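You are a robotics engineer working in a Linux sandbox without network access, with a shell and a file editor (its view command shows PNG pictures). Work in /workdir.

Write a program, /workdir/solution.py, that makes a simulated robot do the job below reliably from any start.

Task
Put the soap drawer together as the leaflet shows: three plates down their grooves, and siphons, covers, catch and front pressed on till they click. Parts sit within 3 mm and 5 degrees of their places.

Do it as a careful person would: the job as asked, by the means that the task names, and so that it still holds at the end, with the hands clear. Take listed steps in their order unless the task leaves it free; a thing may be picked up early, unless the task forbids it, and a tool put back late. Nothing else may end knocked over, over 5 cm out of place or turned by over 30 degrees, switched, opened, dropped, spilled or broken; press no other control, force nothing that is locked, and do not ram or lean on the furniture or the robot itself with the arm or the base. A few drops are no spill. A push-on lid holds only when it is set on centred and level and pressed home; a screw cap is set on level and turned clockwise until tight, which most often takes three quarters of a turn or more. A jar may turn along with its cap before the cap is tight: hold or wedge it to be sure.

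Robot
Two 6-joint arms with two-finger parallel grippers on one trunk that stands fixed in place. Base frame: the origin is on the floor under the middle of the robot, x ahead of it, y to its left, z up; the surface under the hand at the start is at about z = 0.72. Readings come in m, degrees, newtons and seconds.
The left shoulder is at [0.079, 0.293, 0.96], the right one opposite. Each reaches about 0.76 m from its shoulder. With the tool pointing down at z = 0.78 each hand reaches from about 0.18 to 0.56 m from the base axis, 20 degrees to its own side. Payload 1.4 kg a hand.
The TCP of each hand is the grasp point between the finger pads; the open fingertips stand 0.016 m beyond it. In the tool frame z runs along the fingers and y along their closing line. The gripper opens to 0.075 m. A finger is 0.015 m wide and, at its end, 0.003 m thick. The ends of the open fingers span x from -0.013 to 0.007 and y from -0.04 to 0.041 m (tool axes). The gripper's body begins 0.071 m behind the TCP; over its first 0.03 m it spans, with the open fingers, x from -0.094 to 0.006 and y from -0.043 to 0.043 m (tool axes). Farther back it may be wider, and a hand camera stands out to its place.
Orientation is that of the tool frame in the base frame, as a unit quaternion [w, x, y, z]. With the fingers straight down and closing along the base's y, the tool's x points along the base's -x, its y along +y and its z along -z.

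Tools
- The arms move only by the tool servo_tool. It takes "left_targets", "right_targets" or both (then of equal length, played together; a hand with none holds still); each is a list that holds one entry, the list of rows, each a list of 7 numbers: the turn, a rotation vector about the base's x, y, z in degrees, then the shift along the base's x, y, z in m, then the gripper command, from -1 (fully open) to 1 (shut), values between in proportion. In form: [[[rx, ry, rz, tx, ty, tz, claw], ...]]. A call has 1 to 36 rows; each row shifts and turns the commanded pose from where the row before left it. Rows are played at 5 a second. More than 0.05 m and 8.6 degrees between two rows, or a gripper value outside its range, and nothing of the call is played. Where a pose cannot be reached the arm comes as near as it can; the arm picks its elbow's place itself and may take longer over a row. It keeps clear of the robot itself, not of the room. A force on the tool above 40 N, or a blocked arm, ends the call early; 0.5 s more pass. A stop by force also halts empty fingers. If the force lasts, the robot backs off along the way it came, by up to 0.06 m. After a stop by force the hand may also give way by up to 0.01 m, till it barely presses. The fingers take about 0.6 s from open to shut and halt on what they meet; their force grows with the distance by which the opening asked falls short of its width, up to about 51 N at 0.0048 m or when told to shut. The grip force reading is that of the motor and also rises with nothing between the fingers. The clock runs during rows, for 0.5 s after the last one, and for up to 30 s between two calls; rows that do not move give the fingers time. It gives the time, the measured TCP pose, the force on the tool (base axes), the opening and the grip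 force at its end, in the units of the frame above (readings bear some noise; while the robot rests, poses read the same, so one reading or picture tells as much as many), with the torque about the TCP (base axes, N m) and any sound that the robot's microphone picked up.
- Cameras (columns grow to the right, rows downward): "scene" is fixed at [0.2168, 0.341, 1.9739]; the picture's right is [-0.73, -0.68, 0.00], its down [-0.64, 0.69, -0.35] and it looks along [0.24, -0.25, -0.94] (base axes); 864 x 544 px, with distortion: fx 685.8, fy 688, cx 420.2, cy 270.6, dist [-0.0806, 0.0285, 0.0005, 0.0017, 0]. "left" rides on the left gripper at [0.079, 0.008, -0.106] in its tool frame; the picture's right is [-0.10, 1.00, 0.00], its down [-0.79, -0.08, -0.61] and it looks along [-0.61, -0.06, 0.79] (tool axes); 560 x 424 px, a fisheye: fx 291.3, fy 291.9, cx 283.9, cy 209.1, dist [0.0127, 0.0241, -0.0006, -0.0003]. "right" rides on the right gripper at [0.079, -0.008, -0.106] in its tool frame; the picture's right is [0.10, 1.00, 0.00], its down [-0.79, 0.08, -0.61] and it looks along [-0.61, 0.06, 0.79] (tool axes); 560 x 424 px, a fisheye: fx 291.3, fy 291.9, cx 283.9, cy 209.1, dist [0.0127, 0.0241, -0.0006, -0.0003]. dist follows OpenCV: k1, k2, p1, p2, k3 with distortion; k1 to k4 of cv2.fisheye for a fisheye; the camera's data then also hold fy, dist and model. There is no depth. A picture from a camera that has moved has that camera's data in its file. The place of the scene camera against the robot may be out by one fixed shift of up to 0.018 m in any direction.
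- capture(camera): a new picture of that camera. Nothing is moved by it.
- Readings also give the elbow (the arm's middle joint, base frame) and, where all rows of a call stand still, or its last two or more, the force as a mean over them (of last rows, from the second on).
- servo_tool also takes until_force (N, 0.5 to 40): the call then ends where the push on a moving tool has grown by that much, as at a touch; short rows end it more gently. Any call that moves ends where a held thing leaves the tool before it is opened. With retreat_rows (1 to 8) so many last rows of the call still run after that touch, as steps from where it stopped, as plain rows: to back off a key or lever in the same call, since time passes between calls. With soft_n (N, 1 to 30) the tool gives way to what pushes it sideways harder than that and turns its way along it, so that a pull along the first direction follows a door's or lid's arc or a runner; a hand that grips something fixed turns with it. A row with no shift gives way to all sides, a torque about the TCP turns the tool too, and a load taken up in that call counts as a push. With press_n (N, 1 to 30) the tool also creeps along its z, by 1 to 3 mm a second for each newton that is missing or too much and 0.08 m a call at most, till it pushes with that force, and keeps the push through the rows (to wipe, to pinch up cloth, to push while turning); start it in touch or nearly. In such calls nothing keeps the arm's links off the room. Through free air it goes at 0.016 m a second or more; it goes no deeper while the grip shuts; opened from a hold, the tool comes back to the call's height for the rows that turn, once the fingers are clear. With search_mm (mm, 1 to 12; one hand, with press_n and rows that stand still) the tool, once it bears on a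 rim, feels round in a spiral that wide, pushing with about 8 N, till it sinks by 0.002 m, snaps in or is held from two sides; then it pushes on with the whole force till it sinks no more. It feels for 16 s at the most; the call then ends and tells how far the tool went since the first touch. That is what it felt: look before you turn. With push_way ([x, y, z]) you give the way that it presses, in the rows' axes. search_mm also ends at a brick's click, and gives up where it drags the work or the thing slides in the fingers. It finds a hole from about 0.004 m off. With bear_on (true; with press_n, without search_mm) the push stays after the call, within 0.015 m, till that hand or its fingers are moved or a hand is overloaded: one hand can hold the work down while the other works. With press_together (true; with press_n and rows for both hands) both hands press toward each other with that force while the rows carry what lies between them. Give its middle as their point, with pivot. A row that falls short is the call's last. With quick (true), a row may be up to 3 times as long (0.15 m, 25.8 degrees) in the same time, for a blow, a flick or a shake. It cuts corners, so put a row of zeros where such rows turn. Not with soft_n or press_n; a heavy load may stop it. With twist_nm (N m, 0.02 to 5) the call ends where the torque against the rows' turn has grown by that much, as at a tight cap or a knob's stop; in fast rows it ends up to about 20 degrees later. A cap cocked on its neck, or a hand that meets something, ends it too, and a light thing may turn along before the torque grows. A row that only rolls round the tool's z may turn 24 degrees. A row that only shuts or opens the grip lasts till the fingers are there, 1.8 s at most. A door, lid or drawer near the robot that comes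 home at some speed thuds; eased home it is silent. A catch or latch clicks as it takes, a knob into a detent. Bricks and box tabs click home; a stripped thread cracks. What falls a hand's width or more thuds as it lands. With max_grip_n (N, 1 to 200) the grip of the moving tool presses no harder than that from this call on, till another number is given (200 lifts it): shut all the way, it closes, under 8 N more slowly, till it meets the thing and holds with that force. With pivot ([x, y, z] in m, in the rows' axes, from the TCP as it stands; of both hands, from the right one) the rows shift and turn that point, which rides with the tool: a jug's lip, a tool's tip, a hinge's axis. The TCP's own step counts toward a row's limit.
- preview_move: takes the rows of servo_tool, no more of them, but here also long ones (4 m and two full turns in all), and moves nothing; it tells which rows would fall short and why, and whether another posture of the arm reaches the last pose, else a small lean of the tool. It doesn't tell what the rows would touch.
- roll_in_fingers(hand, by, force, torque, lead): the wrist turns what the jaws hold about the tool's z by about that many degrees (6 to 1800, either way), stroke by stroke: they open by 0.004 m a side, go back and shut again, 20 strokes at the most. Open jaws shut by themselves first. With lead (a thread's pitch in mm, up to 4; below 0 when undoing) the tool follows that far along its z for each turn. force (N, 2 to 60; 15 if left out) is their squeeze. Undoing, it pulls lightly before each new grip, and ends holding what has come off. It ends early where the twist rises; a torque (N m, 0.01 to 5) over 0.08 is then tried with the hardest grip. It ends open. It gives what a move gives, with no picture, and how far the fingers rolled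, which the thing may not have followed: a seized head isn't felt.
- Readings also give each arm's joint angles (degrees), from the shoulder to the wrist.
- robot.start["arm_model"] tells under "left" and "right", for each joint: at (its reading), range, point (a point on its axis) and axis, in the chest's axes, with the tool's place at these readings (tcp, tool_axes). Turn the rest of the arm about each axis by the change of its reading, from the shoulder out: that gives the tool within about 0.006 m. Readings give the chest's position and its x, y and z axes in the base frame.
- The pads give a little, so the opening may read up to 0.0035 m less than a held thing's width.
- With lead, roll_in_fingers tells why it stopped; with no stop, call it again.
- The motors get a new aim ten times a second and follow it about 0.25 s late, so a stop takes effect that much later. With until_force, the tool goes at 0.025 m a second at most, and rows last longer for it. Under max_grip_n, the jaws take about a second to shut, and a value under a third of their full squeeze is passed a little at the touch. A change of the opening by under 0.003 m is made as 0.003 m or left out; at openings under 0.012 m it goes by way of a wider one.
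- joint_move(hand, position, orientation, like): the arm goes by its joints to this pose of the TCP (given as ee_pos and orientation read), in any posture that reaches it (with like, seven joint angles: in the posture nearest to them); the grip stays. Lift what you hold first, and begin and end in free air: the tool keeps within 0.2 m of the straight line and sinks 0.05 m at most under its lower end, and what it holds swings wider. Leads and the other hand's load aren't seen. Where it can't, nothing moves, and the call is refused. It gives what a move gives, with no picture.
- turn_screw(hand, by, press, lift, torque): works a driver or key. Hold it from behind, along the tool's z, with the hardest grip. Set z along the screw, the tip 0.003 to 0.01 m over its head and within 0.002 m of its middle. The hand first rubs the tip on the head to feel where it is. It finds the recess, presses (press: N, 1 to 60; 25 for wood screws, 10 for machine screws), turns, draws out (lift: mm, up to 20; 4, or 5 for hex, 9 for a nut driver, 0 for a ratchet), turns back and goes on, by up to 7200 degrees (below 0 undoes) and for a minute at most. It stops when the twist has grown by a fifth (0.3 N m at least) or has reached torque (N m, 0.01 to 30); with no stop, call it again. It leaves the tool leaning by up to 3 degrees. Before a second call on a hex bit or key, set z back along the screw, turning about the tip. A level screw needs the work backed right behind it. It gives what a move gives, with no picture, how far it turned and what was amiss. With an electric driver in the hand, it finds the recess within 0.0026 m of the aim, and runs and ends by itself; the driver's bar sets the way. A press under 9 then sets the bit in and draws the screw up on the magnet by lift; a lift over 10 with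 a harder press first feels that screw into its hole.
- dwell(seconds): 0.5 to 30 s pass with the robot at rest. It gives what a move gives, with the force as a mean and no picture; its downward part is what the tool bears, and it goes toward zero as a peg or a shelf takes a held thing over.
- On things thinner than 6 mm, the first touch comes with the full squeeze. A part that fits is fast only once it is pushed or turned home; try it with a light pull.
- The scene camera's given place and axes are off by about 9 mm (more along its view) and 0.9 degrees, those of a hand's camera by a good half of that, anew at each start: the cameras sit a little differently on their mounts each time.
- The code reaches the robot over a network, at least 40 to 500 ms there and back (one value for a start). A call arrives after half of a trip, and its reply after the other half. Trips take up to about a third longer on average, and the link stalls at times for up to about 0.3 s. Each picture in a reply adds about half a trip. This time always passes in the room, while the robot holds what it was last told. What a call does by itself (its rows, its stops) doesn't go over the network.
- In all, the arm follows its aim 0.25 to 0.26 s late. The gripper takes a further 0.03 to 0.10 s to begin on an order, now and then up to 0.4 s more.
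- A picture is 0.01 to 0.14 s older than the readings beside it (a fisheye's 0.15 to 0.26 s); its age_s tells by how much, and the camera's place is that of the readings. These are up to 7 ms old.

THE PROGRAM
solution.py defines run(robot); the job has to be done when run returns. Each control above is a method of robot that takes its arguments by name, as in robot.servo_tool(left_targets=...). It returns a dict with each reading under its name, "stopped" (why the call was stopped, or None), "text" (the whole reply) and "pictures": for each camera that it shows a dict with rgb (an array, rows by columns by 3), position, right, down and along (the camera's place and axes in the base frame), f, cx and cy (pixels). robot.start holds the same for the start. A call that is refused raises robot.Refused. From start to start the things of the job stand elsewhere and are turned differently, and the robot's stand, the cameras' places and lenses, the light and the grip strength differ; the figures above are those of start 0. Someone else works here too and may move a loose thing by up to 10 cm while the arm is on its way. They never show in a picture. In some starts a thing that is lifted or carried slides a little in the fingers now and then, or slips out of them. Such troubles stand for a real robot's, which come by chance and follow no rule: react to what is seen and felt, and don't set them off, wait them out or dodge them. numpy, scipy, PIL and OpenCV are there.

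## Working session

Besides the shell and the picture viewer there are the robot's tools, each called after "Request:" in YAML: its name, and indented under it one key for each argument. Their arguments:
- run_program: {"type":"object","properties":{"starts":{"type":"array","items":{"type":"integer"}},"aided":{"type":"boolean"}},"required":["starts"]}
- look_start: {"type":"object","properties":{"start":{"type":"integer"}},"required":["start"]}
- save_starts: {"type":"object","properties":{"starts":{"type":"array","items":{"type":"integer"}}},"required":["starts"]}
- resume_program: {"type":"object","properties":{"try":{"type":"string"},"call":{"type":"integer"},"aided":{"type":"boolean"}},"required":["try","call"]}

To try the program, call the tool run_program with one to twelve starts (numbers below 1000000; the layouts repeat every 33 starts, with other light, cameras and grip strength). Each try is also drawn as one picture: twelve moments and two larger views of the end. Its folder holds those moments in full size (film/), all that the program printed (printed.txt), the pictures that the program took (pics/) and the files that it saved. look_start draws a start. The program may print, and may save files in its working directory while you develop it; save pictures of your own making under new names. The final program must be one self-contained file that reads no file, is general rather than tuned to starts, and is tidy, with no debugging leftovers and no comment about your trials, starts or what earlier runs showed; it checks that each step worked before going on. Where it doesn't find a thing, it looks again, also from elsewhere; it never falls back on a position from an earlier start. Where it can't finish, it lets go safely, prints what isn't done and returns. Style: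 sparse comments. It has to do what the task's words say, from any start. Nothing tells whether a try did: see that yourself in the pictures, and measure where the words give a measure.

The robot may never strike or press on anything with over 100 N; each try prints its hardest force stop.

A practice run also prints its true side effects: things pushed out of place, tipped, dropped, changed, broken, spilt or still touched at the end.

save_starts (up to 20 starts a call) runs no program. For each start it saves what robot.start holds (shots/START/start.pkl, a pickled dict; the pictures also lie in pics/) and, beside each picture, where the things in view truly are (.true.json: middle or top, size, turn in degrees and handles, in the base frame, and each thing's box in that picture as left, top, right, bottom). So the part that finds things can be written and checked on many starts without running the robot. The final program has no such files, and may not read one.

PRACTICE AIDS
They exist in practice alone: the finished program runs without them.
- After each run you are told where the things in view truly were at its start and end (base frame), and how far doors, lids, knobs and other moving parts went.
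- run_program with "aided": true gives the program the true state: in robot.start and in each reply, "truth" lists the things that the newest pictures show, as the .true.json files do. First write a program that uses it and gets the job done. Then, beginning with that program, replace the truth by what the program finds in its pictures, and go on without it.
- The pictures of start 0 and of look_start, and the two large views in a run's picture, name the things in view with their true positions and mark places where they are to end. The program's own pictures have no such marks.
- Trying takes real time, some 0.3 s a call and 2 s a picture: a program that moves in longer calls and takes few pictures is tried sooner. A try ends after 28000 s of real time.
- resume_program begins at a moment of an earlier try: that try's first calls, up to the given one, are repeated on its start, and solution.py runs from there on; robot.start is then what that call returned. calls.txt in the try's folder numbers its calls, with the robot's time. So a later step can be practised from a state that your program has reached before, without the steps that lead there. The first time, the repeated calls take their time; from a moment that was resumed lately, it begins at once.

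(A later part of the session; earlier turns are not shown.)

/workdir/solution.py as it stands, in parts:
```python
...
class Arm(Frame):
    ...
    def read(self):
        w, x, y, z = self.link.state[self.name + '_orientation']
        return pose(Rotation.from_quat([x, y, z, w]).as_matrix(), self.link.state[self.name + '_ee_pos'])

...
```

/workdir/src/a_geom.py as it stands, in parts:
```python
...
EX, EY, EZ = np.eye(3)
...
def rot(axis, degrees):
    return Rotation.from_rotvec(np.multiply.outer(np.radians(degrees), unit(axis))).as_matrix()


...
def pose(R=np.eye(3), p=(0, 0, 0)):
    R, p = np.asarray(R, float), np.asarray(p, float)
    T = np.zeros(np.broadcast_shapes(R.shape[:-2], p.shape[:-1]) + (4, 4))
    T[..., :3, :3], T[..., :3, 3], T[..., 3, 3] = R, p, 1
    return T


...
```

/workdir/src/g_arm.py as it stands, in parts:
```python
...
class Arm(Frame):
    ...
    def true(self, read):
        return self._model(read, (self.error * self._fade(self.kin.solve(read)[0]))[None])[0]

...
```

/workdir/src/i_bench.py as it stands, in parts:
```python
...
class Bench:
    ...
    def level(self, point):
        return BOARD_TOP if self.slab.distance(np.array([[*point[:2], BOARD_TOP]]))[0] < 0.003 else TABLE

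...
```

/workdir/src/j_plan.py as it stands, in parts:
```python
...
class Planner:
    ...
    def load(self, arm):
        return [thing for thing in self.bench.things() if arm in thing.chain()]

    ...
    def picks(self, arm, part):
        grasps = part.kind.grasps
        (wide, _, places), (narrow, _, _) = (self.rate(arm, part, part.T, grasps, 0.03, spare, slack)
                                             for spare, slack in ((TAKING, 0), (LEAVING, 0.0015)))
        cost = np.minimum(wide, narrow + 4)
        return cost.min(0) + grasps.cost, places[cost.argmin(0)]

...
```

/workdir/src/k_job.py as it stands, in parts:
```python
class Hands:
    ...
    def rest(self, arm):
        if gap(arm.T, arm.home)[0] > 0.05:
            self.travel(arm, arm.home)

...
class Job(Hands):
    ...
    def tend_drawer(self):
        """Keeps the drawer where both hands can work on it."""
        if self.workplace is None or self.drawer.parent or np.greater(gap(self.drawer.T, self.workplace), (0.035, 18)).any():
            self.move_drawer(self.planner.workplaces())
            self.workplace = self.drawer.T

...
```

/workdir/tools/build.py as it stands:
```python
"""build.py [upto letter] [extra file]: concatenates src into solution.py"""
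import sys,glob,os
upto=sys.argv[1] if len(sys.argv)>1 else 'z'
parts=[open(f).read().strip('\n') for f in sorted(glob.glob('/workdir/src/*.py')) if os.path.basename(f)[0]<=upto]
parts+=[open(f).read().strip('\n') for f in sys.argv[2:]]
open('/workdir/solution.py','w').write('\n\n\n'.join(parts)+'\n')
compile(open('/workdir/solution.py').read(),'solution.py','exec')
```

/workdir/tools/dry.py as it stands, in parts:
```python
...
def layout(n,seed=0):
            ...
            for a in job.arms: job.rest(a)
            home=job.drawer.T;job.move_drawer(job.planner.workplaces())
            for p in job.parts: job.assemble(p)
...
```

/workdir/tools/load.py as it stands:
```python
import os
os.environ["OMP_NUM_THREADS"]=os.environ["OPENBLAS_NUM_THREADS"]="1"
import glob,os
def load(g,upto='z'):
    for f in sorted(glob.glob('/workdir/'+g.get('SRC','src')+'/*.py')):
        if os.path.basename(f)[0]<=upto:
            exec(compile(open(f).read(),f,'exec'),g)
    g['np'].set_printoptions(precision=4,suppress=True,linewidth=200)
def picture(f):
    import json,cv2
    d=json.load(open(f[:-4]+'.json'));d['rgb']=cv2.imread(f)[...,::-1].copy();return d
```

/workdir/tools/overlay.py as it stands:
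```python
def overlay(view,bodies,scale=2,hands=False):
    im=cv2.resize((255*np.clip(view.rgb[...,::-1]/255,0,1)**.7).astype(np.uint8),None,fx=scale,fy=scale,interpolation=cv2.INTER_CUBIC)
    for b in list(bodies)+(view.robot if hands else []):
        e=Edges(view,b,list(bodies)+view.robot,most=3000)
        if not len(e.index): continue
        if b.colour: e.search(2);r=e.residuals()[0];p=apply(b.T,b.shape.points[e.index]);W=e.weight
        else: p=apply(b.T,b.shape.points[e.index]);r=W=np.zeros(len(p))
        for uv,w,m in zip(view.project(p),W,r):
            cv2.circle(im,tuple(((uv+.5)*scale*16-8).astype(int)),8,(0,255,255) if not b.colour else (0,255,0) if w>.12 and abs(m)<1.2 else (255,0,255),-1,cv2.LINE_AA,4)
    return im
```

```bash
cd /workdir/tools && sed -i 's/home=job.drawer.T;job.move_drawer(job.planner.workplaces())/home=job.drawer.T;job.tend_drawer()/' dry.py && cat > t1.py <<'EOF'
from dev import *
for n in range(33):
    T={(t['name'],tuple(t['centre'])):t for f in glob.glob(f'/workdir/shots/{n}/pics/*.true.json') for t in json.load(open(f))['things']}.values()
    out=[]
    for t in T:
        if any(w in t['name'] for w in ('siphon','catch','front')):
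            c=np.array(t['centre']);r=min(np.hypot(c[0]-.06,c[1]-s*.293) for s in (1,-1))
            out.append(f"{t['name'].split()[-1][:4]}({c[0]:.2f},{c[1]:.2f}) r{r:.2f} t{t['tilt']:.0f} y{t['yaw']:.0f}")
    print(n,' | '.join(out))
EOF
python3 t1.py
```

```text
0 cap(0.65,0.15) r0.61 t82 y-106 | cap(0.52,0.36) r0.46 t82 y-96 | catc(0.47,0.36) r0.42 t90 y-72 | fron(0.45,-0.14) r0.42 t105 y103
1 cap(0.64,0.09) r0.61 t82 y-45 | cap(0.55,0.33) r0.49 t83 y-116 | catc(0.46,0.25) r0.40 t90 y148 | fron(0.44,-0.26) r0.39 t0 y-90
2 cap(0.67,0.21) r0.61 t82 y-16 | cap(0.36,0.32) r0.31 t102 y154 | catc(0.47,0.34) r0.41 t0 y-90 | fron(0.44,-0.15) r0.41 t0 y-90
3 cap(0.57,0.19) r0.52 t0 y-90 | cap(0.39,0.23) r0.34 t102 y-127 | catc(0.47,0.34) r0.41 t0 y-90 | fron(0.44,-0.15) r0.41 t0 y-90
4 cap(0.63,-0.13) r0.60 t82 y-115 | cap(0.50,0.34) r0.44 t79 y152 | catc(0.45,0.30) r0.39 t90 y-114 | fron(0.44,-0.20) r0.39 t0 y-90
5 cap(0.65,0.21) r0.60 t82 y-79 | cap(0.37,0.29) r0.31 t102 y78 | catc(0.47,0.34) r0.41 t0 y-90 | fron(0.44,-0.15) r0.41 t0 y-90
6 cap(0.63,0.25) r0.57 t82 y-115 | cap(0.53,0.45) r0.50 t82 y-94 | catc(0.47,0.34) r0.41 t0 y-90 | fron(0.44,-0.15) r0.41 t0 y-90
7 cap(0.63,0.20) r0.58 t82 y134 | cap(0.43,0.47) r0.42 t102 y-145 | catc(0.47,0.39) r0.42 t0 y-90 | fron(0.44,-0.10) r0.43 t0 y-90
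8 cap(0.64,0.25) r0.58 t82 y123 | cap(0.43,0.42) r0.39 t83 y17 | catc(0.48,0.35) r0.42 t90 y-135 | fron(0.44,-0.15) r0.41 t0 y-90
9 cap(0.69,-0.19) r0.64 t82 y150 | cap(0.45,0.25) r0.39 t82 y150 | catc(0.52,0.26) r0.46 t90 y101 | fron(0.49,-0.26) r0.44 t0 y-90
10 cap(0.63,0.26) r0.57 t82 y83 | cap(0.38,0.36) r0.33 t102 y46 | catc(0.47,0.34) r0.41 t0 y-90 | fron(0.42,-0.17) r0.38 t115 y-99
11 cap(0.62,-0.05) r0.61 t82 y170 | cap(0.52,0.46) r0.49 t102 y175 | catc(0.48,0.41) r0.44 t90 y76 | fron(0.46,-0.08) r0.46 t105 y91
12 cap(0.66,-0.07) r0.64 t82 y-164 | cap(0.53,0.41) r0.49 t83 y110 | catc(0.45,0.36) r0.40 t90 y-148 | fron(0.42,-0.14) r0.39 t105 y-123
13 cap(0.70,0.08) r0.68 t82 y-165 | cap(0.51,0.32) r0.45 t82 y130 | catc(0.52,0.24) r0.46 t0 y-90 | fron(0.49,-0.26) r0.44 t0 y-90
14 cap(0.65,0.20) r0.59 t82 y-180 | cap(0.46,0.41) r0.42 t102 y61 | catc(0.47,0.33) r0.41 t90 y22 | fron(0.43,-0.15) r0.39 t105 y-49
15 cap(0.62,0.20) r0.57 t82 y123 | cap(0.60,0.36) r0.54 t82 y177 | catc(0.45,0.35) r0.40 t90 y-157 | fron(0.43,-0.14) r0.40 t107 y-77
16 cap(0.65,0.27) r0.59 t82 y-27 | cap(0.38,0.41) r0.34 t102 y75 | catc(0.47,0.39) r0.42 t0 y-90 | fron(0.44,-0.10) r0.43 t0 y-90
17 cap(0.57,0.24) r0.51 t0 y-90 | cap(0.35,0.37) r0.30 t83 y16 | catc(0.47,0.39) r0.42 t0 y-90 | fron(0.44,-0.10) r0.43 t0 y-90
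18 cap(0.64,0.24) r0.58 t82 y-103 | cap(0.50,0.42) r0.46 t102 y-107 | catc(0.47,0.34) r0.41 t0 y-90 | fron(0.44,-0.15) r0.41 t0 y-90
19 cap(0.64,-0.10) r0.61 t82 y-150 | cap(0.49,0.41) r0.45 t102 y109 | catc(0.47,0.34) r0.41 t0 y-90 | fron(0.44,-0.15) r0.41 t0 y-90
20 cap(0.57,0.19) r0.52 t0 y-90 | cap(0.47,0.40) r0.42 t97 y132 | catc(0.47,0.34) r0.41 t0 y-90 | fron(0.44,-0.15) r0.41 t0 y-90
21 cap(0.66,0.27) r0.60 t82 y139 | cap(0.39,0.38) r0.34 t102 y-24 | catc(0.47,0.34) r0.41 t0 y-90 | fron(0.44,-0.15) r0.41 t0 y-90
22 cap(0.62,0.26) r0.56 t82 y-166 | cap(0.51,0.37) r0.45 t73 y136 | catc(0.46,0.36) r0.40 t90 y75 | fron(0.44,-0.15) r0.41 t0 y-90
23 cap(0.63,0.19) r0.58 t82 y80 | cap(0.39,0.34) r0.34 t102 y6 | catc(0.49,0.30) r0.43 t90 y-123 | fron(0.44,-0.20) r0.39 t0 y-90
24 cap(0.69,0.16) r0.64 t82 y62 | cap(0.44,0.33) r0.38 t83 y-37 | catc(0.52,0.24) r0.46 t0 y-90 | fron(0.49,-0.27) r0.43 t90 y65
25 cap(0.62,0.20) r0.56 t82 y30 | cap(0.35,0.31) r0.30 t102 y164 | catc(0.47,0.39) r0.42 t0 y-90 | fron(0.44,-0.10) r0.43 t0 y-90
26 cap(0.62,0.23) r0.57 t82 y-78 | cap(0.38,0.33) r0.32 t102 y52 | catc(0.47,0.39) r0.42 t0 y-90 | fron(0.43,-0.11) r0.42 t105 y-118
27 cap(0.65,0.16) r0.60 t82 y-166 | cap(0.38,0.36) r0.33 t102 y-113 | catc(0.47,0.34) r0.41 t0 y-90 | fron(0.44,-0.15) r0.41 t0 y-90
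28 cap(0.66,0.21) r0.61 t82 y176 | cap(0.55,0.44) r0.51 t102 y59 | catc(0.47,0.39) r0.42 t0 y-90 | fron(0.44,-0.10) r0.43 t0 y-90
29 cap(0.66,0.30) r0.60 t82 y-4 | cap(0.56,0.35) r0.50 t82 y-97 | catc(0.45,0.40) r0.41 t90 y120 | fron(0.44,-0.10) r0.43 t0 y-90
30 cap(0.65,0.21) r0.59 t82 y-42 | cap(0.50,0.42) r0.46 t102 y106 | catc(0.46,0.33) r0.40 t90 y-121 | fron(0.44,-0.15) r0.41 t0 y-90
31 cap(0.64,-0.18) r0.59 t82 y-79 | cap(0.45,0.31) r0.39 t88 y19 | catc(0.47,0.24) r0.41 t0 y-90 | fron(0.44,-0.26) r0.38 t105 y73
32 cap(0.65,0.22) r0.60 t82 y-20 | cap(0.42,0.44) r0.39 t102 y143 | catc(0.47,0.39) r0.42 t0 y-90 | fron(0.44,-0.10) r0.43 t0 y-90
```

```bash
cd /workdir/tools && cat > t1.py <<'EOF'
from dry import *
job,rb=layout(13);B=job.bench
for a in job.arms: job.rest(a)
job.tend_drawer()
p=job.parts[3];m=p.middle;print(m,job.arms[0].kin.links,job.arms[0].kin.wrist,job.arms[0].kin.range,job.arms[0].kin.point)
for dx in (-0.03,0,0.015,0.03):
  out=[]
  for yaw in range(0,360,30):
    R=rot(EZ,yaw)@p.kind.rests[1];mm=m+[dx,0,0];mm[2]=B.level(mm)-((p.shape.corners-p.shape.middle)@R[2]).min();p.local=pose(R,mm-R@p.shape.middle)
    c=[job.planner.picks(a,p) for a in job.arms];k=c[0][0].argmin()
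    T=c[0][1][k]@p.kind.grasps.pose[k]
    out.append(f'{yaw}:{c[0][0].min():.1f}/{np.degrees(np.arccos(-T[2,2])):.0f}')
  print(dx,' '.join(out))
EOF
OMP_NUM_THREADS=1 python3 t1.py; cat ../shots/13/pics/*scene.true.json | python3 -c "import json,sys; [print(t) for t in json.load(sys.stdin)['things'] if 'cap' in t['name']]"
```

```text
[0.705  0.079  0.7404] [np.float64(0.2639902649720251), np.float64(0.2522932222633022), np.float64(0.07399210274173901)] [-0.044   0.     -0.1663] [[-148.  173.]
 [ -88.  118.]
 [   2.  175.]
 [ -88.   88.]
 [   2.  178.]
 [-118.  118.]] [[0.06   0.2998 0.9193]
 [0.078  0.3085 0.9602]
 [0.1023 0.3204 1.2228]
 [0.3278 0.4303 1.1959]
 [0.3633 0.4476 1.1219]
 [0.3277 0.4305 1.0866]]
-0.03 0:3.6/38 30:6.4/42 60:6.0/45 90:2.5/30 120:3.9/39 150:2.9/37 180:3.2/37 210:3.9/39 240:2.6/30 270:6.1/38 300:4.8/46 330:3.0/38
0 0:inf/98 30:7.1/48 60:6.4/46 90:6.0/45 120:4.7/46 150:4.4/44 180:7.8/45 210:6.5/46 240:6.0/45 270:8.4/45 300:8.0/48 330:4.0/46
0.015 0:inf/98 30:inf/98 60:6.5/45 90:6.0/45 120:7.9/45 150:4.7/46 180:8.4/45 210:7.0/47 240:6.1/45 270:8.0/45 300:inf/98 330:5.4/46
0.03 0:inf/98 30:inf/98 60:inf/98 90:6.3/45 120:8.8/51 150:9.0/51 180:inf/98 210:6.9/47 240:6.5/45 270:inf/98 300:inf/98 330:inf/98
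{'name': 'blue siphon cap', 'centre': [0.705, 0.079, 0.74], 'size': [0.026, 0.026, 0.057], 'yaw': -165.0, 'tilt': 82, 'foot_top_z': [0.721, 0.759], 'box': [328, 197, 350, 225]}
{'name': 'blue siphon cap', 'centre': [0.514, 0.32, 0.732], 'size': [0.026, 0.026, 0.057], 'yaw': 130.0, 'tilt': 82, 'foot_top_z': [0.71, 0.754], 'box': [211, 307, 237, 329]}
```

View /workdir/shots/13/pics/000_scene.png

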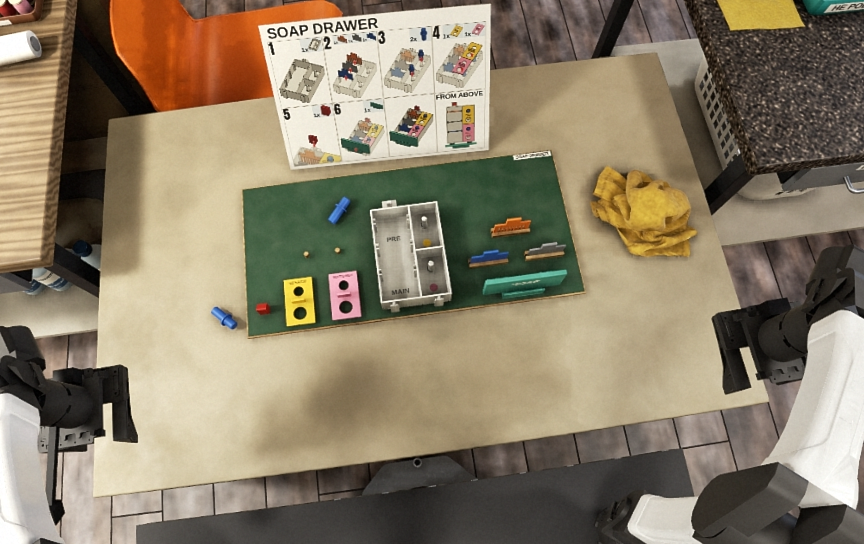

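```bash
cd /workdir && python3 tools/build.py z exp/dbg.py && python3 -c "import ast;ast.parse(open('solution.py').read())" && df -h /workdir | tail -1 && du -sh runs
```

```text
/dev/vda        252G  3.8G   78G   5% /
2.3G	runs
```

Request:
run_program:
  starts: [0,4,5,6,10,13,14,24]
  aided: true

```text
start 0: the program ran to its end; ended at 979 s after 674 calls; force stops 0; side effects: none; picture: runs/014_start0/film.png
truly, at the start (base frame, m): blue liquid gate middle [0.507, -0.1, 0.76], turned -90.0 degrees; grey divider middle [0.507, -0.212, 0.76], turned -90.0 degrees; orange lint comb middle [0.565, -0.155, 0.76], turned -90.0 degrees; blue siphon cap middle [0.65, 0.149, 0.74], turned -106.0 degrees; pink well cover middle [0.477, 0.185, 0.74], turned -90.0 degrees; blue siphon cap middle [0.519, 0.361, 0.74], turned -96.0 degrees; yellow well cover middle [0.477, 0.273, 0.74], turned -90.0 degrees; red stop catch middle [0.472, 0.362, 0.735], turned -72.0 degrees; teal drawer front middle [0.449, -0.136, 0.739], turned 103.0 degrees; white soap drawer middle [0.542, 0.05, 0.753], turned -90.0 degrees; green work board middle [0.58, 0.05, 0.731], turned -90.0 degrees; yellow t-shirt middle [0.566, -0.432, 0.752], its own corners (two of the hem, then the upper outer ends) [[0.57, -0.511, 0.721], [0.562, -0.439, 0.721], [0.664, -0.383, 0.721], [0.489, -0.487, 0.721]], the middle of its top edge [0.588, -0.348, 0.725], 20% lying open
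truly, at the end (base frame, m): blue liquid gate middle [0.501, 0.077, 0.763], turned -90.0 degrees; grey divider middle [0.553, 0.077, 0.763], turned -90.0 degrees; orange lint comb middle [0.605, 0.077, 0.763], turned -90.0 degrees; blue siphon cap middle [0.601, 0.012, 0.763], turned 70.0 degrees; pink well cover middle [0.488, 0.012, 0.783], turned -90.0 degrees; blue siphon cap middle [0.508, 0.012, 0.763], turned 20.0 degrees; yellow well cover middle [0.581, 0.012, 0.783], turned -90.0 degrees; red stop catch middle [0.641, 0.076, 0.78], turned -91.0 degrees; teal drawer front middle [0.425, 0.049, 0.762], turned -90.0 degrees; yellow t-shirt middle [0.566, -0.432, 0.752], its own corners (two of the hem, then the upper outer ends) [[0.57, -0.511, 0.721], [0.562, -0.439, 0.721], [0.664, -0.383, 0.721], [0.489, -0.487, 0.721]], the middle of its top edge [0.588, -0.348, 0.725], 20% lying open
The soap drawer is put together.

start 4: the program ran to its end; ended at 1669 s after 1507 calls; force stops 0; side effects: none; picture: runs/014_start4/film.png
truly, at the start (base frame, m): blue liquid gate middle [0.507, -0.15, 0.76], turned -90.0 degrees; grey divider middle [0.507, -0.262, 0.76], turned -90.0 degrees; orange lint comb middle [0.565, -0.205, 0.76], turned -90.0 degrees; blue siphon cap middle [0.632, -0.126, 0.74], turned -115.0 degrees; pink well cover middle [0.477, 0.135, 0.74], turned -90.0 degrees; blue siphon cap middle [0.5, 0.342, 0.734], turned 152.0 degrees; yellow well cover middle [0.477, 0.223, 0.74], turned -90.0 degrees; red stop catch middle [0.453, 0.304, 0.735], turned -114.0 degrees; teal drawer front middle [0.444, -0.205, 0.762], turned -90.0 degrees; white soap drawer middle [0.541, 0.0, 0.753], turned -90.0 degrees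; green work board middle [0.58, 0.0, 0.731], turned -90.0 degrees; yellow t-shirt middle [0.566, -0.482, 0.752], its own corners (two of the hem, then the upper outer ends) [[0.57, -0.561, 0.721], [0.562, -0.489, 0.721], [0.664, -0.433, 0.721], [0.489, -0.537, 0.721]], the middle of its top edge [0.588, -0.398, 0.725], 20% lying open
truly, at the end (base frame, m): blue liquid gate middle [0.276, -0.031, 0.755], turned -4.0 degrees; grey divider middle [0.28, 0.021, 0.755], turned -4.0 degrees; orange lint comb middle [0.284, 0.073, 0.755], turned -4.0 degrees; blue siphon cap middle [0.348, 0.064, 0.755], turned 92.0 degrees; pink well cover middle [0.477, 0.135, 0.74], turned -90.0 degrees; blue siphon cap middle [0.485, -0.207, 0.756], turned -14.0 degrees; yellow well cover middle [0.477, 0.223, 0.74], turned -90.0 degrees; red stop catch middle [0.453, 0.304, 0.735], turned -114.0 degrees; teal drawer front middle [0.444, -0.205, 0.762], turned -90.0 degrees; yellow t-shirt middle [0.566, -0.482, 0.752], its own corners (two of the hem, then the upper outer ends) [[0.57, -0.561, 0.721], [0.562, -0.489, 0.721], [0.664, -0.433, 0.721], [0.489, -0.537, 0.721]], the middle of its top edge [0.588, -0.398, 0.725], 20% lying open
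Stopped: the front siphon does not go in.
Not done: front siphon, yellow cover, pink cover, red catch, teal front

start 5: the program ran to its end; ended at 1120 s after 593 calls; force stops 0; side effects: none; picture: runs/014_start5/film.png
truly, at the start (base frame, m): blue liquid gate middle [0.507, -0.1, 0.76], turned -90.0 degrees; grey divider middle [0.507, -0.212, 0.76], turned -90.0 degrees; orange lint comb middle [0.565, -0.155, 0.76], turned -90.0 degrees; blue siphon cap middle [0.65, 0.215, 0.74], turned -79.0 degrees; pink well cover middle [0.477, 0.185, 0.74], turned -90.0 degrees; blue siphon cap middle [0.368, 0.286, 0.734], turned 78.0 degrees; yellow well cover middle [0.477, 0.273, 0.74], turned -90.0 degrees; red stop catch middle [0.47, 0.342, 0.743], turned -90.0 degrees; teal drawer front middle [0.444, -0.155, 0.762], turned -90.0 degrees; white soap drawer middle [0.542, 0.05, 0.753], turned -90.0 degrees; green work board middle [0.58, 0.05, 0.731], turned -90.0 degrees; yellow t-shirt middle [0.566, -0.432, 0.752], its own corners (two of the hem, then the upper outer ends) [[0.57, -0.511, 0.721], [0.562, -0.439, 0.721], [0.664, -0.383, 0.721], [0.489, -0.487, 0.721]], the middle of its top edge [0.588, -0.348, 0.725], 20% lying open
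truly, at the end (base frame, m): blue liquid gate middle [0.501, 0.077, 0.763], turned -90.0 degrees; grey divider middle [0.553, 0.076, 0.763], turned -90.0 degrees; orange lint comb middle [0.605, 0.076, 0.763], turned -90.0 degrees; blue siphon cap middle [0.602, 0.012, 0.763], turned 1.0 degrees; pink well cover middle [0.489, 0.012, 0.783], turned -90.0 degrees; blue siphon cap middle [0.509, 0.012, 0.763], turned 171.0 degrees; yellow well cover middle [0.582, 0.012, 0.783], turned -90.0 degrees; red stop catch middle [0.641, 0.076, 0.78], turned -88.0 degrees; teal drawer front middle [0.425, 0.049, 0.762], turned -90.0 degrees; yellow t-shirt middle [0.566, -0.432, 0.752], its own corners (two of the hem, then the upper outer ends) [[0.57, -0.511, 0.721], [0.562, -0.439, 0.721], [0.664, -0.383, 0.721], [0.489, -0.487, 0.721]], the middle of its top edge [0.588, -0.348, 0.725], 20% lying open
The soap drawer is put together.

start 6: the program ran to its end; ended at 1216 s after 757 calls; force stops 0; side effects: none; picture: runs/014_start6/film.png
truly, at the start (base frame, m): blue liquid gate middle [0.507, -0.1, 0.76], turned -90.0 degrees; grey divider middle [0.507, -0.212, 0.76], turned -90.0 degrees; orange lint comb middle [0.565, -0.155, 0.76], turned -90.0 degrees; blue siphon cap middle [0.632, 0.253, 0.74], turned -115.0 degrees; pink well cover middle [0.477, 0.185, 0.74], turned -90.0 degrees; blue siphon cap middle [0.531, 0.453, 0.732], turned -94.0 degrees; yellow well cover middle [0.477, 0.273, 0.74], turned -90.0 degrees; red stop catch middle [0.47, 0.342, 0.743], turned -90.0 degrees; teal drawer front middle [0.444, -0.155, 0.762], turned -90.0 degrees; yellow t-shirt middle [0.566, -0.432, 0.752], its own corners (two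 of the hem, then the upper outer ends) [[0.57, -0.511, 0.721], [0.562, -0.439, 0.721], [0.664, -0.383, 0.721], [0.489, -0.487, 0.721]], the middle of its top edge [0.588, -0.348, 0.725], 20% lying open
truly, at the end (base frame, m): blue liquid gate middle [0.499, 0.076, 0.763], turned -90.0 degrees; grey divider middle [0.552, 0.075, 0.763], turned -90.0 degrees; orange lint comb middle [0.604, 0.075, 0.763], turned -90.0 degrees; blue siphon cap middle [0.6, 0.01, 0.763], turned -58.0 degrees; pink well cover middle [0.487, 0.011, 0.783], turned -90.0 degrees; blue siphon cap middle [0.507, 0.011, 0.763], turned -93.0 degrees; yellow well cover middle [0.58, 0.01, 0.783], turned -90.0 degrees; red stop catch middle [0.64, 0.074, 0.78], turned -90.0 degrees; teal drawer front middle [0.423, 0.048, 0.762], turned -90.0 degrees; yellow t-shirt middle [0.566, -0.432, 0.752], its own corners (two of the hem, then the upper outer ends) [[0.57, -0.511, 0.721], [0.562, -0.439, 0.721], [0.664, -0.383, 0.721], [0.489, -0.487, 0.721]], the middle of its top edge [0.588, -0.348, 0.725], 20% lying open
The soap drawer is put together.

start 10: the program ran to its end; ended at 2094 s after 1924 calls; force stops 2, the hardest at 42 N; side effects: none; picture: runs/014_start10/film.png
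truly, at the start (base frame, m): blue liquid gate middle [0.507, -0.1, 0.76], turned -90.0 degrees; grey divider middle [0.507, -0.212, 0.76], turned -90.0 degrees; orange lint comb middle [0.565, -0.155, 0.76], turned -90.0 degrees; blue siphon cap middle [0.628, 0.262, 0.74], turned 83.0 degrees; pink well cover middle [0.477, 0.185, 0.74], turned -90.0 degrees; blue siphon cap middle [0.384, 0.364, 0.734], turned 46.0 degrees; yellow well cover middle [0.477, 0.273, 0.74], turned -90.0 degrees; red stop catch middle [0.47, 0.342, 0.743], turned -90.0 degrees; teal drawer front middle [0.42, -0.172, 0.737], turned -99.0 degrees; white soap drawer middle [0.542, 0.05, 0.753], turned -90.0 degrees; green work board middle [0.58, 0.05, 0.731], turned -90.0 degrees; yellow t-shirt middle [0.566, -0.432, 0.752], its own corners (two of the hem, then the upper outer ends) [[0.57, -0.511, 0.721], [0.562, -0.439, 0.721], [0.664, -0.383, 0.721], [0.489, -0.487, 0.721]], the middle of its top edge [0.588, -0.348, 0.725], 20% lying open
truly, at the end (base frame, m): blue liquid gate middle [0.501, 0.076, 0.763], turned -90.0 degrees; grey divider middle [0.553, 0.077, 0.763], turned -90.0 degrees; orange lint comb middle [0.605, 0.076, 0.763], turned -90.0 degrees; blue siphon cap middle [0.601, 0.011, 0.763], turned -15.0 degrees; pink well cover middle [0.488, 0.012, 0.784], turned 90.0 degrees; blue siphon cap middle [0.508, 0.012, 0.763], turned -146.0 degrees; yellow well cover middle [0.581, 0.011, 0.783], turned -90.0 degrees; red stop catch middle [0.641, 0.075, 0.78], turned -88.0 degrees; teal drawer front middle [0.425, 0.049, 0.762], turned -90.0 degrees; yellow t-shirt middle [0.566, -0.432, 0.752], its own corners (two of the hem, then the upper outer ends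) [[0.57, -0.511, 0.721], [0.562, -0.439, 0.721], [0.664, -0.383, 0.721], [0.489, -0.487, 0.721]], the middle of its top edge [0.588, -0.348, 0.725], 20% lying open
Not done: pink cover

start 13: the program ran to its end; ended at 414 s after 245 calls; force stops 0; side effects: none; picture: runs/014_start13/film.png
truly, at the start (base frame, m): blue liquid gate middle [0.557, -0.2, 0.76], turned -90.0 degrees; grey divider middle [0.557, -0.312, 0.76], turned -90.0 degrees; orange lint comb middle [0.615, -0.255, 0.76], turned -90.0 degrees; blue siphon cap middle [0.705, 0.079, 0.74], turned -165.0 degrees; pink well cover middle [0.527, 0.085, 0.74], turned -90.0 degrees; blue siphon cap middle [0.514, 0.32, 0.732], turned 130.0 degrees; yellow well cover middle [0.527, 0.173, 0.74], turned -90.0 degrees; red stop catch middle [0.52, 0.242, 0.743], turned -90.0 degrees; teal drawer front middle [0.494, -0.255, 0.762], turned -90.0 degrees
truly, at the end (base frame, m): blue liquid gate middle [0.31, -0.028, 0.755], turned -3.0 degrees; grey divider middle [0.313, 0.024, 0.755], turned -3.0 degrees; orange lint comb middle [0.316, 0.076, 0.755], turned -3.0 degrees; blue siphon cap middle [0.705, 0.079, 0.74], turned -165.0 degrees; pink well cover middle [0.527, 0.085, 0.74], turned -90.0 degrees; blue siphon cap middle [0.514, 0.32, 0.732], turned 130.0 degrees; yellow well cover middle [0.527, 0.173, 0.74], turned -90.0 degrees; red stop catch middle [0.52, 0.242, 0.743], turned -90.0 degrees; teal drawer front middle [0.494, -0.255, 0.762], turned -90.0 degrees; yellow t-shirt middle [0.616, -0.532, 0.752], its own corners (two of the hem, then the upper outer ends) [[0.62, -0.611, 0.721], [0.612, -0.539, 0.721], [0.714, -0.483, 0.721], [0.539,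 -0.587, 0.721]], the middle of its top edge [0.638, -0.448, 0.725], 20% lying open
Stopped: no way was found to bring the back siphon to its place.
Not done: back siphon, front siphon, yellow cover, pink cover, red catch, teal front

start 14: the program ran to its end; ended at 1196 s after 759 calls; force stops 0; side effects: none; picture: runs/014_start14/film.png
truly, at the start (base frame, m): blue liquid gate middle [0.507, -0.1, 0.76], turned -90.0 degrees; grey divider middle [0.507, -0.212, 0.76], turned -90.0 degrees; orange lint comb middle [0.565, -0.155, 0.76], turned -90.0 degrees; blue siphon cap middle [0.646, 0.203, 0.74], turned -180.0 degrees; pink well cover middle [0.477, 0.185, 0.74], turned -90.0 degrees; blue siphon cap middle [0.459, 0.411, 0.734], turned 61.0 degrees; yellow well cover middle [0.477, 0.273, 0.74], turned -90.0 degrees; red stop catch middle [0.467, 0.33, 0.735], turned 22.0 degrees; teal drawer front middle [0.427, -0.152, 0.739], turned -49.0 degrees; yellow t-shirt middle [0.566, -0.432, 0.752], its own corners (two of the hem, then the upper outer ends) [[0.57, -0.511, 0.721], [0.562, -0.439, 0.721], [0.664, -0.383, 0.721], [0.489, -0.487, 0.721]], the middle of its top edge [0.588, -0.348, 0.725], 20% lying open
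truly, at the end (base frame, m): blue liquid gate middle [0.501, 0.077, 0.763], turned -90.0 degrees; grey divider middle [0.553, 0.076, 0.763], turned -90.0 degrees; orange lint comb middle [0.605, 0.076, 0.763], turned -90.0 degrees; blue siphon cap middle [0.601, 0.012, 0.763], turned -168.0 degrees; pink well cover middle [0.488, 0.013, 0.783], turned -90.0 degrees; blue siphon cap middle [0.508, 0.013, 0.763], turned 167.0 degrees; yellow well cover middle [0.581, 0.012, 0.783], turned -90.0 degrees; red stop catch middle [0.641, 0.076, 0.78], turned -90.0 degrees; teal drawer front middle [0.425, 0.05, 0.762], turned -90.0 degrees; yellow t-shirt middle [0.566, -0.432, 0.752], its own corners (two of the hem, then the upper outer ends) [[0.57, -0.511, 0.721], [0.562, -0.439, 0.721], [0.664, -0.383, 0.721], [0.489, -0.487, 0.721]], the middle of its top edge [0.588, -0.348, 0.725], 20% lying open
The soap drawer is put together.

start 24: the program ran to its end; ended at 1151 s after 650 calls; force stops 0; side effects: none; picture: runs/014_start24/film.png
truly, at the start (base frame, m): blue liquid gate middle [0.557, -0.2, 0.76], turned -90.0 degrees; grey divider middle [0.557, -0.312, 0.76], turned -90.0 degrees; orange lint comb middle [0.615, -0.255, 0.76], turned -90.0 degrees; blue siphon cap middle [0.688, 0.16, 0.74], turned 62.0 degrees; pink well cover middle [0.527, 0.085, 0.74], turned -90.0 degrees; blue siphon cap middle [0.438, 0.325, 0.732], turned -37.0 degrees; yellow well cover middle [0.527, 0.173, 0.74], turned -90.0 degrees; red stop catch middle [0.52, 0.242, 0.743], turned -90.0 degrees; teal drawer front middle [0.491, -0.27, 0.742], turned 65.0 degrees; white soap drawer middle [0.591, -0.05, 0.753], turned -90.0 degrees
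truly, at the end (base frame, m): blue liquid gate middle [0.551, -0.023, 0.763], turned -90.0 degrees; grey divider middle [0.603, -0.024, 0.763], turned -90.0 degrees; orange lint comb middle [0.655, -0.024, 0.763], turned -90.0 degrees; blue siphon cap middle [0.652, -0.088, 0.763], turned -28.0 degrees; pink well cover middle [0.539, -0.088, 0.783], turned -90.0 degrees; blue siphon cap middle [0.559, -0.088, 0.763], turned 64.0 degrees; yellow well cover middle [0.632, -0.088, 0.783], turned -90.0 degrees; red stop catch middle [0.691, -0.024, 0.78], turned -90.0 degrees; teal drawer front middle [0.475, -0.051, 0.762], turned -90.0 degrees; yellow t-shirt middle [0.616, -0.532, 0.752], its own corners (two of the hem, then the upper outer ends) [[0.62, -0.611, 0.721], [0.612, -0.539, 0.721], [0.714, -0.483, 0.721], [0.539, -0.587, 0.721]], the middle of its top edge [0.638, -0.448, 0.725], 20% lying open
The soap drawer is put together.
```

```bash
cd /workdir; for s in 0 4 5 6 10 13 14 24; do echo "== $s"; grep -E "TROUBLE|DONE|sink False" runs/014_start$s/log.txt | cut -c1-110 | awk '{k=$2 $3; if(k=="sinkFalse"){n++}else{if(n)printf("  (sink False x%d)\n",n);n=0;print}}'; done
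```

```text
== 0
[101|237] assemble DONE orange lint comb clicked False t=160
[161|361] assemble DONE grey divider clicked False t=229
[198|437] assemble DONE blue liquid gate clicked False t=274
[283|614] assemble DONE back siphon clicked True t=402
[362|776] assemble DONE front siphon clicked True t=525
[369|792] TROUBLE the yellow cover has left its place
[423|894] assemble DONE yellow cover clicked True t=612
[478|1008] assemble DONE pink cover clicked True t=687
[549|1158] assemble DONE red catch clicked True t=792
[643|1343] assemble DONE teal front clicked True t=919
== 4
[110|241] assemble DONE orange lint comb clicked False t=167
[155|344] assemble DONE grey divider clicked False t=225
[195|425] assemble DONE blue liquid gate clicked False t=274
[329|733] assemble DONE back siphon clicked True t=482
  (sink False x7)
[531|1137] TROUBLE the front siphon does not go in
  (sink False x7)
[668|1401] TROUBLE the front siphon does not go in
  (sink False x7)
[792|1643] TROUBLE the front siphon does not go in
  (sink False x7)
[928|1882] TROUBLE the front siphon does not go in
  (sink False x7)
[1065|2149] TROUBLE the front siphon does not go in
  (sink False x7)
[1202|2426] TROUBLE the front siphon does not go in
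  (sink False x7)
[1337|2711] TROUBLE the front siphon does not go in
  (sink False x7)
[1492|3007] TROUBLE the front siphon does not go in
== 5
[109|269] assemble DONE orange lint comb clicked False t=207
[147|373] assemble DONE grey divider clicked False t=278
[192|481] assemble DONE blue liquid gate clicked False t=351
[272|681] assemble DONE back siphon clicked True t=504
[366|908] assemble DONE front siphon clicked True t=676
[413|1024] assemble DONE yellow cover clicked True t=762
[473|1178] assemble DONE pink cover clicked True t=886
[522|1301] assemble DONE red catch clicked True t=974
[569|1416] assemble DONE teal front clicked True t=1062
== 6
[108|246] assemble DONE orange lint comb clicked False t=170
[118|277] TROUBLE the grey divider has left its place
[126|299] TROUBLE the grey divider has left its place
[134|324] TROUBLE the grey divider has left its place
[142|345] TROUBLE the grey divider has left its place
[150|365] TROUBLE the grey divider has left its place
[207|489] assemble DONE grey divider clicked False t=367
[267|603] assemble DONE blue liquid gate clicked False t=430
[373|832] assemble DONE back siphon clicked True t=593
[475|1072] assemble DONE front siphon clicked True t=760
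[533|1182] assemble DONE yellow cover clicked True t=837
[541|1198] TROUBLE the pink cover has left its place
[556|1230] TROUBLE the pink cover has left its place
[621|1353] assemble DONE pink cover clicked True t=989
[673|1459] assemble DONE red catch clicked True t=1065
[730|1593] assemble DONE teal front clicked True t=1158
== 10
[122|255] assemble DONE orange lint comb clicked False t=177
[182|367] assemble DONE grey divider clicked False t=242
[233|456] assemble DONE blue liquid gate clicked False t=294
[319|620] assemble DONE back siphon clicked True t=412
[435|845] assemble DONE front siphon clicked True t=570
[493|942] assemble DONE yellow cover clicked True t=638
[622|1173] assemble DONE pink cover clicked False t=794
[707|1325] assemble DONE red catch clicked True t=908
  (sink False x7)
[957|1760] TROUBLE the teal front does not go in
  (sink False x7)
[1195|2315] TROUBLE the teal front does not go in
[1197|2320] TROUBLE the left arm was stopped on its way
  (sink False x7)
[1434|2684] TROUBLE the teal front does not go in
  (sink False x7)
[1670|3014] TROUBLE the teal front does not go in
[1702|3100] TROUBLE the right hand has no hold on the teal front
  (sink False x4)
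[1888|3463] assemble DONE teal front clicked True t=2030
== 13
[114|256] assemble DONE orange lint comb clicked False t=175
[156|351] assemble DONE grey divider clicked False t=237
[193|425] assemble DONE blue liquid gate clicked False t=284
[200|450] TROUBLE no way was found to bring the back siphon to its place
[207|468] TROUBLE no way was found to bring the back siphon to its place
[213|479] TROUBLE no way was found to bring the back siphon to its place
[219|494] TROUBLE no way was found to bring the back siphon to its place
[225|509] TROUBLE no way was found to bring the back siphon to its place
[232|526] TROUBLE no way was found to bring the back siphon to its place
[238|541] TROUBLE no way was found to bring the back siphon to its place
[244|555] TROUBLE no way was found to bring the back siphon to its place
== 14
[106|248] assemble DONE orange lint comb clicked False t=174
[164|369] assemble DONE grey divider clicked False t=244
[209|459] assemble DONE blue liquid gate clicked False t=299
[319|700] assemble DONE back siphon clicked True t=466
[420|913] assemble DONE front siphon clicked True t=614
[468|1023] assemble DONE yellow cover clicked True t=687
[521|1136] assemble DONE pink cover clicked True t=767
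[598|1322] assemble DONE red catch clicked True t=902
  (sink False x3)
[732|1725] assemble DONE teal front clicked True t=1137
== 24
[98|253] assemble DONE orange lint comb clicked False t=186
[152|381] assemble DONE grey divider clicked False t=268
[189|472] assemble DONE blue liquid gate clicked False t=326
[268|663] assemble DONE back siphon clicked True t=469
  (sink False x1)
[370|878] assemble DONE front siphon clicked True t=635
[419|998] assemble DONE yellow cover clicked True t=722
[478|1149] assemble DONE pink cover clicked True t=827
[539|1308] assemble DONE red catch clicked True t=936
[617|1507] assemble DONE teal front clicked True t=1077
```

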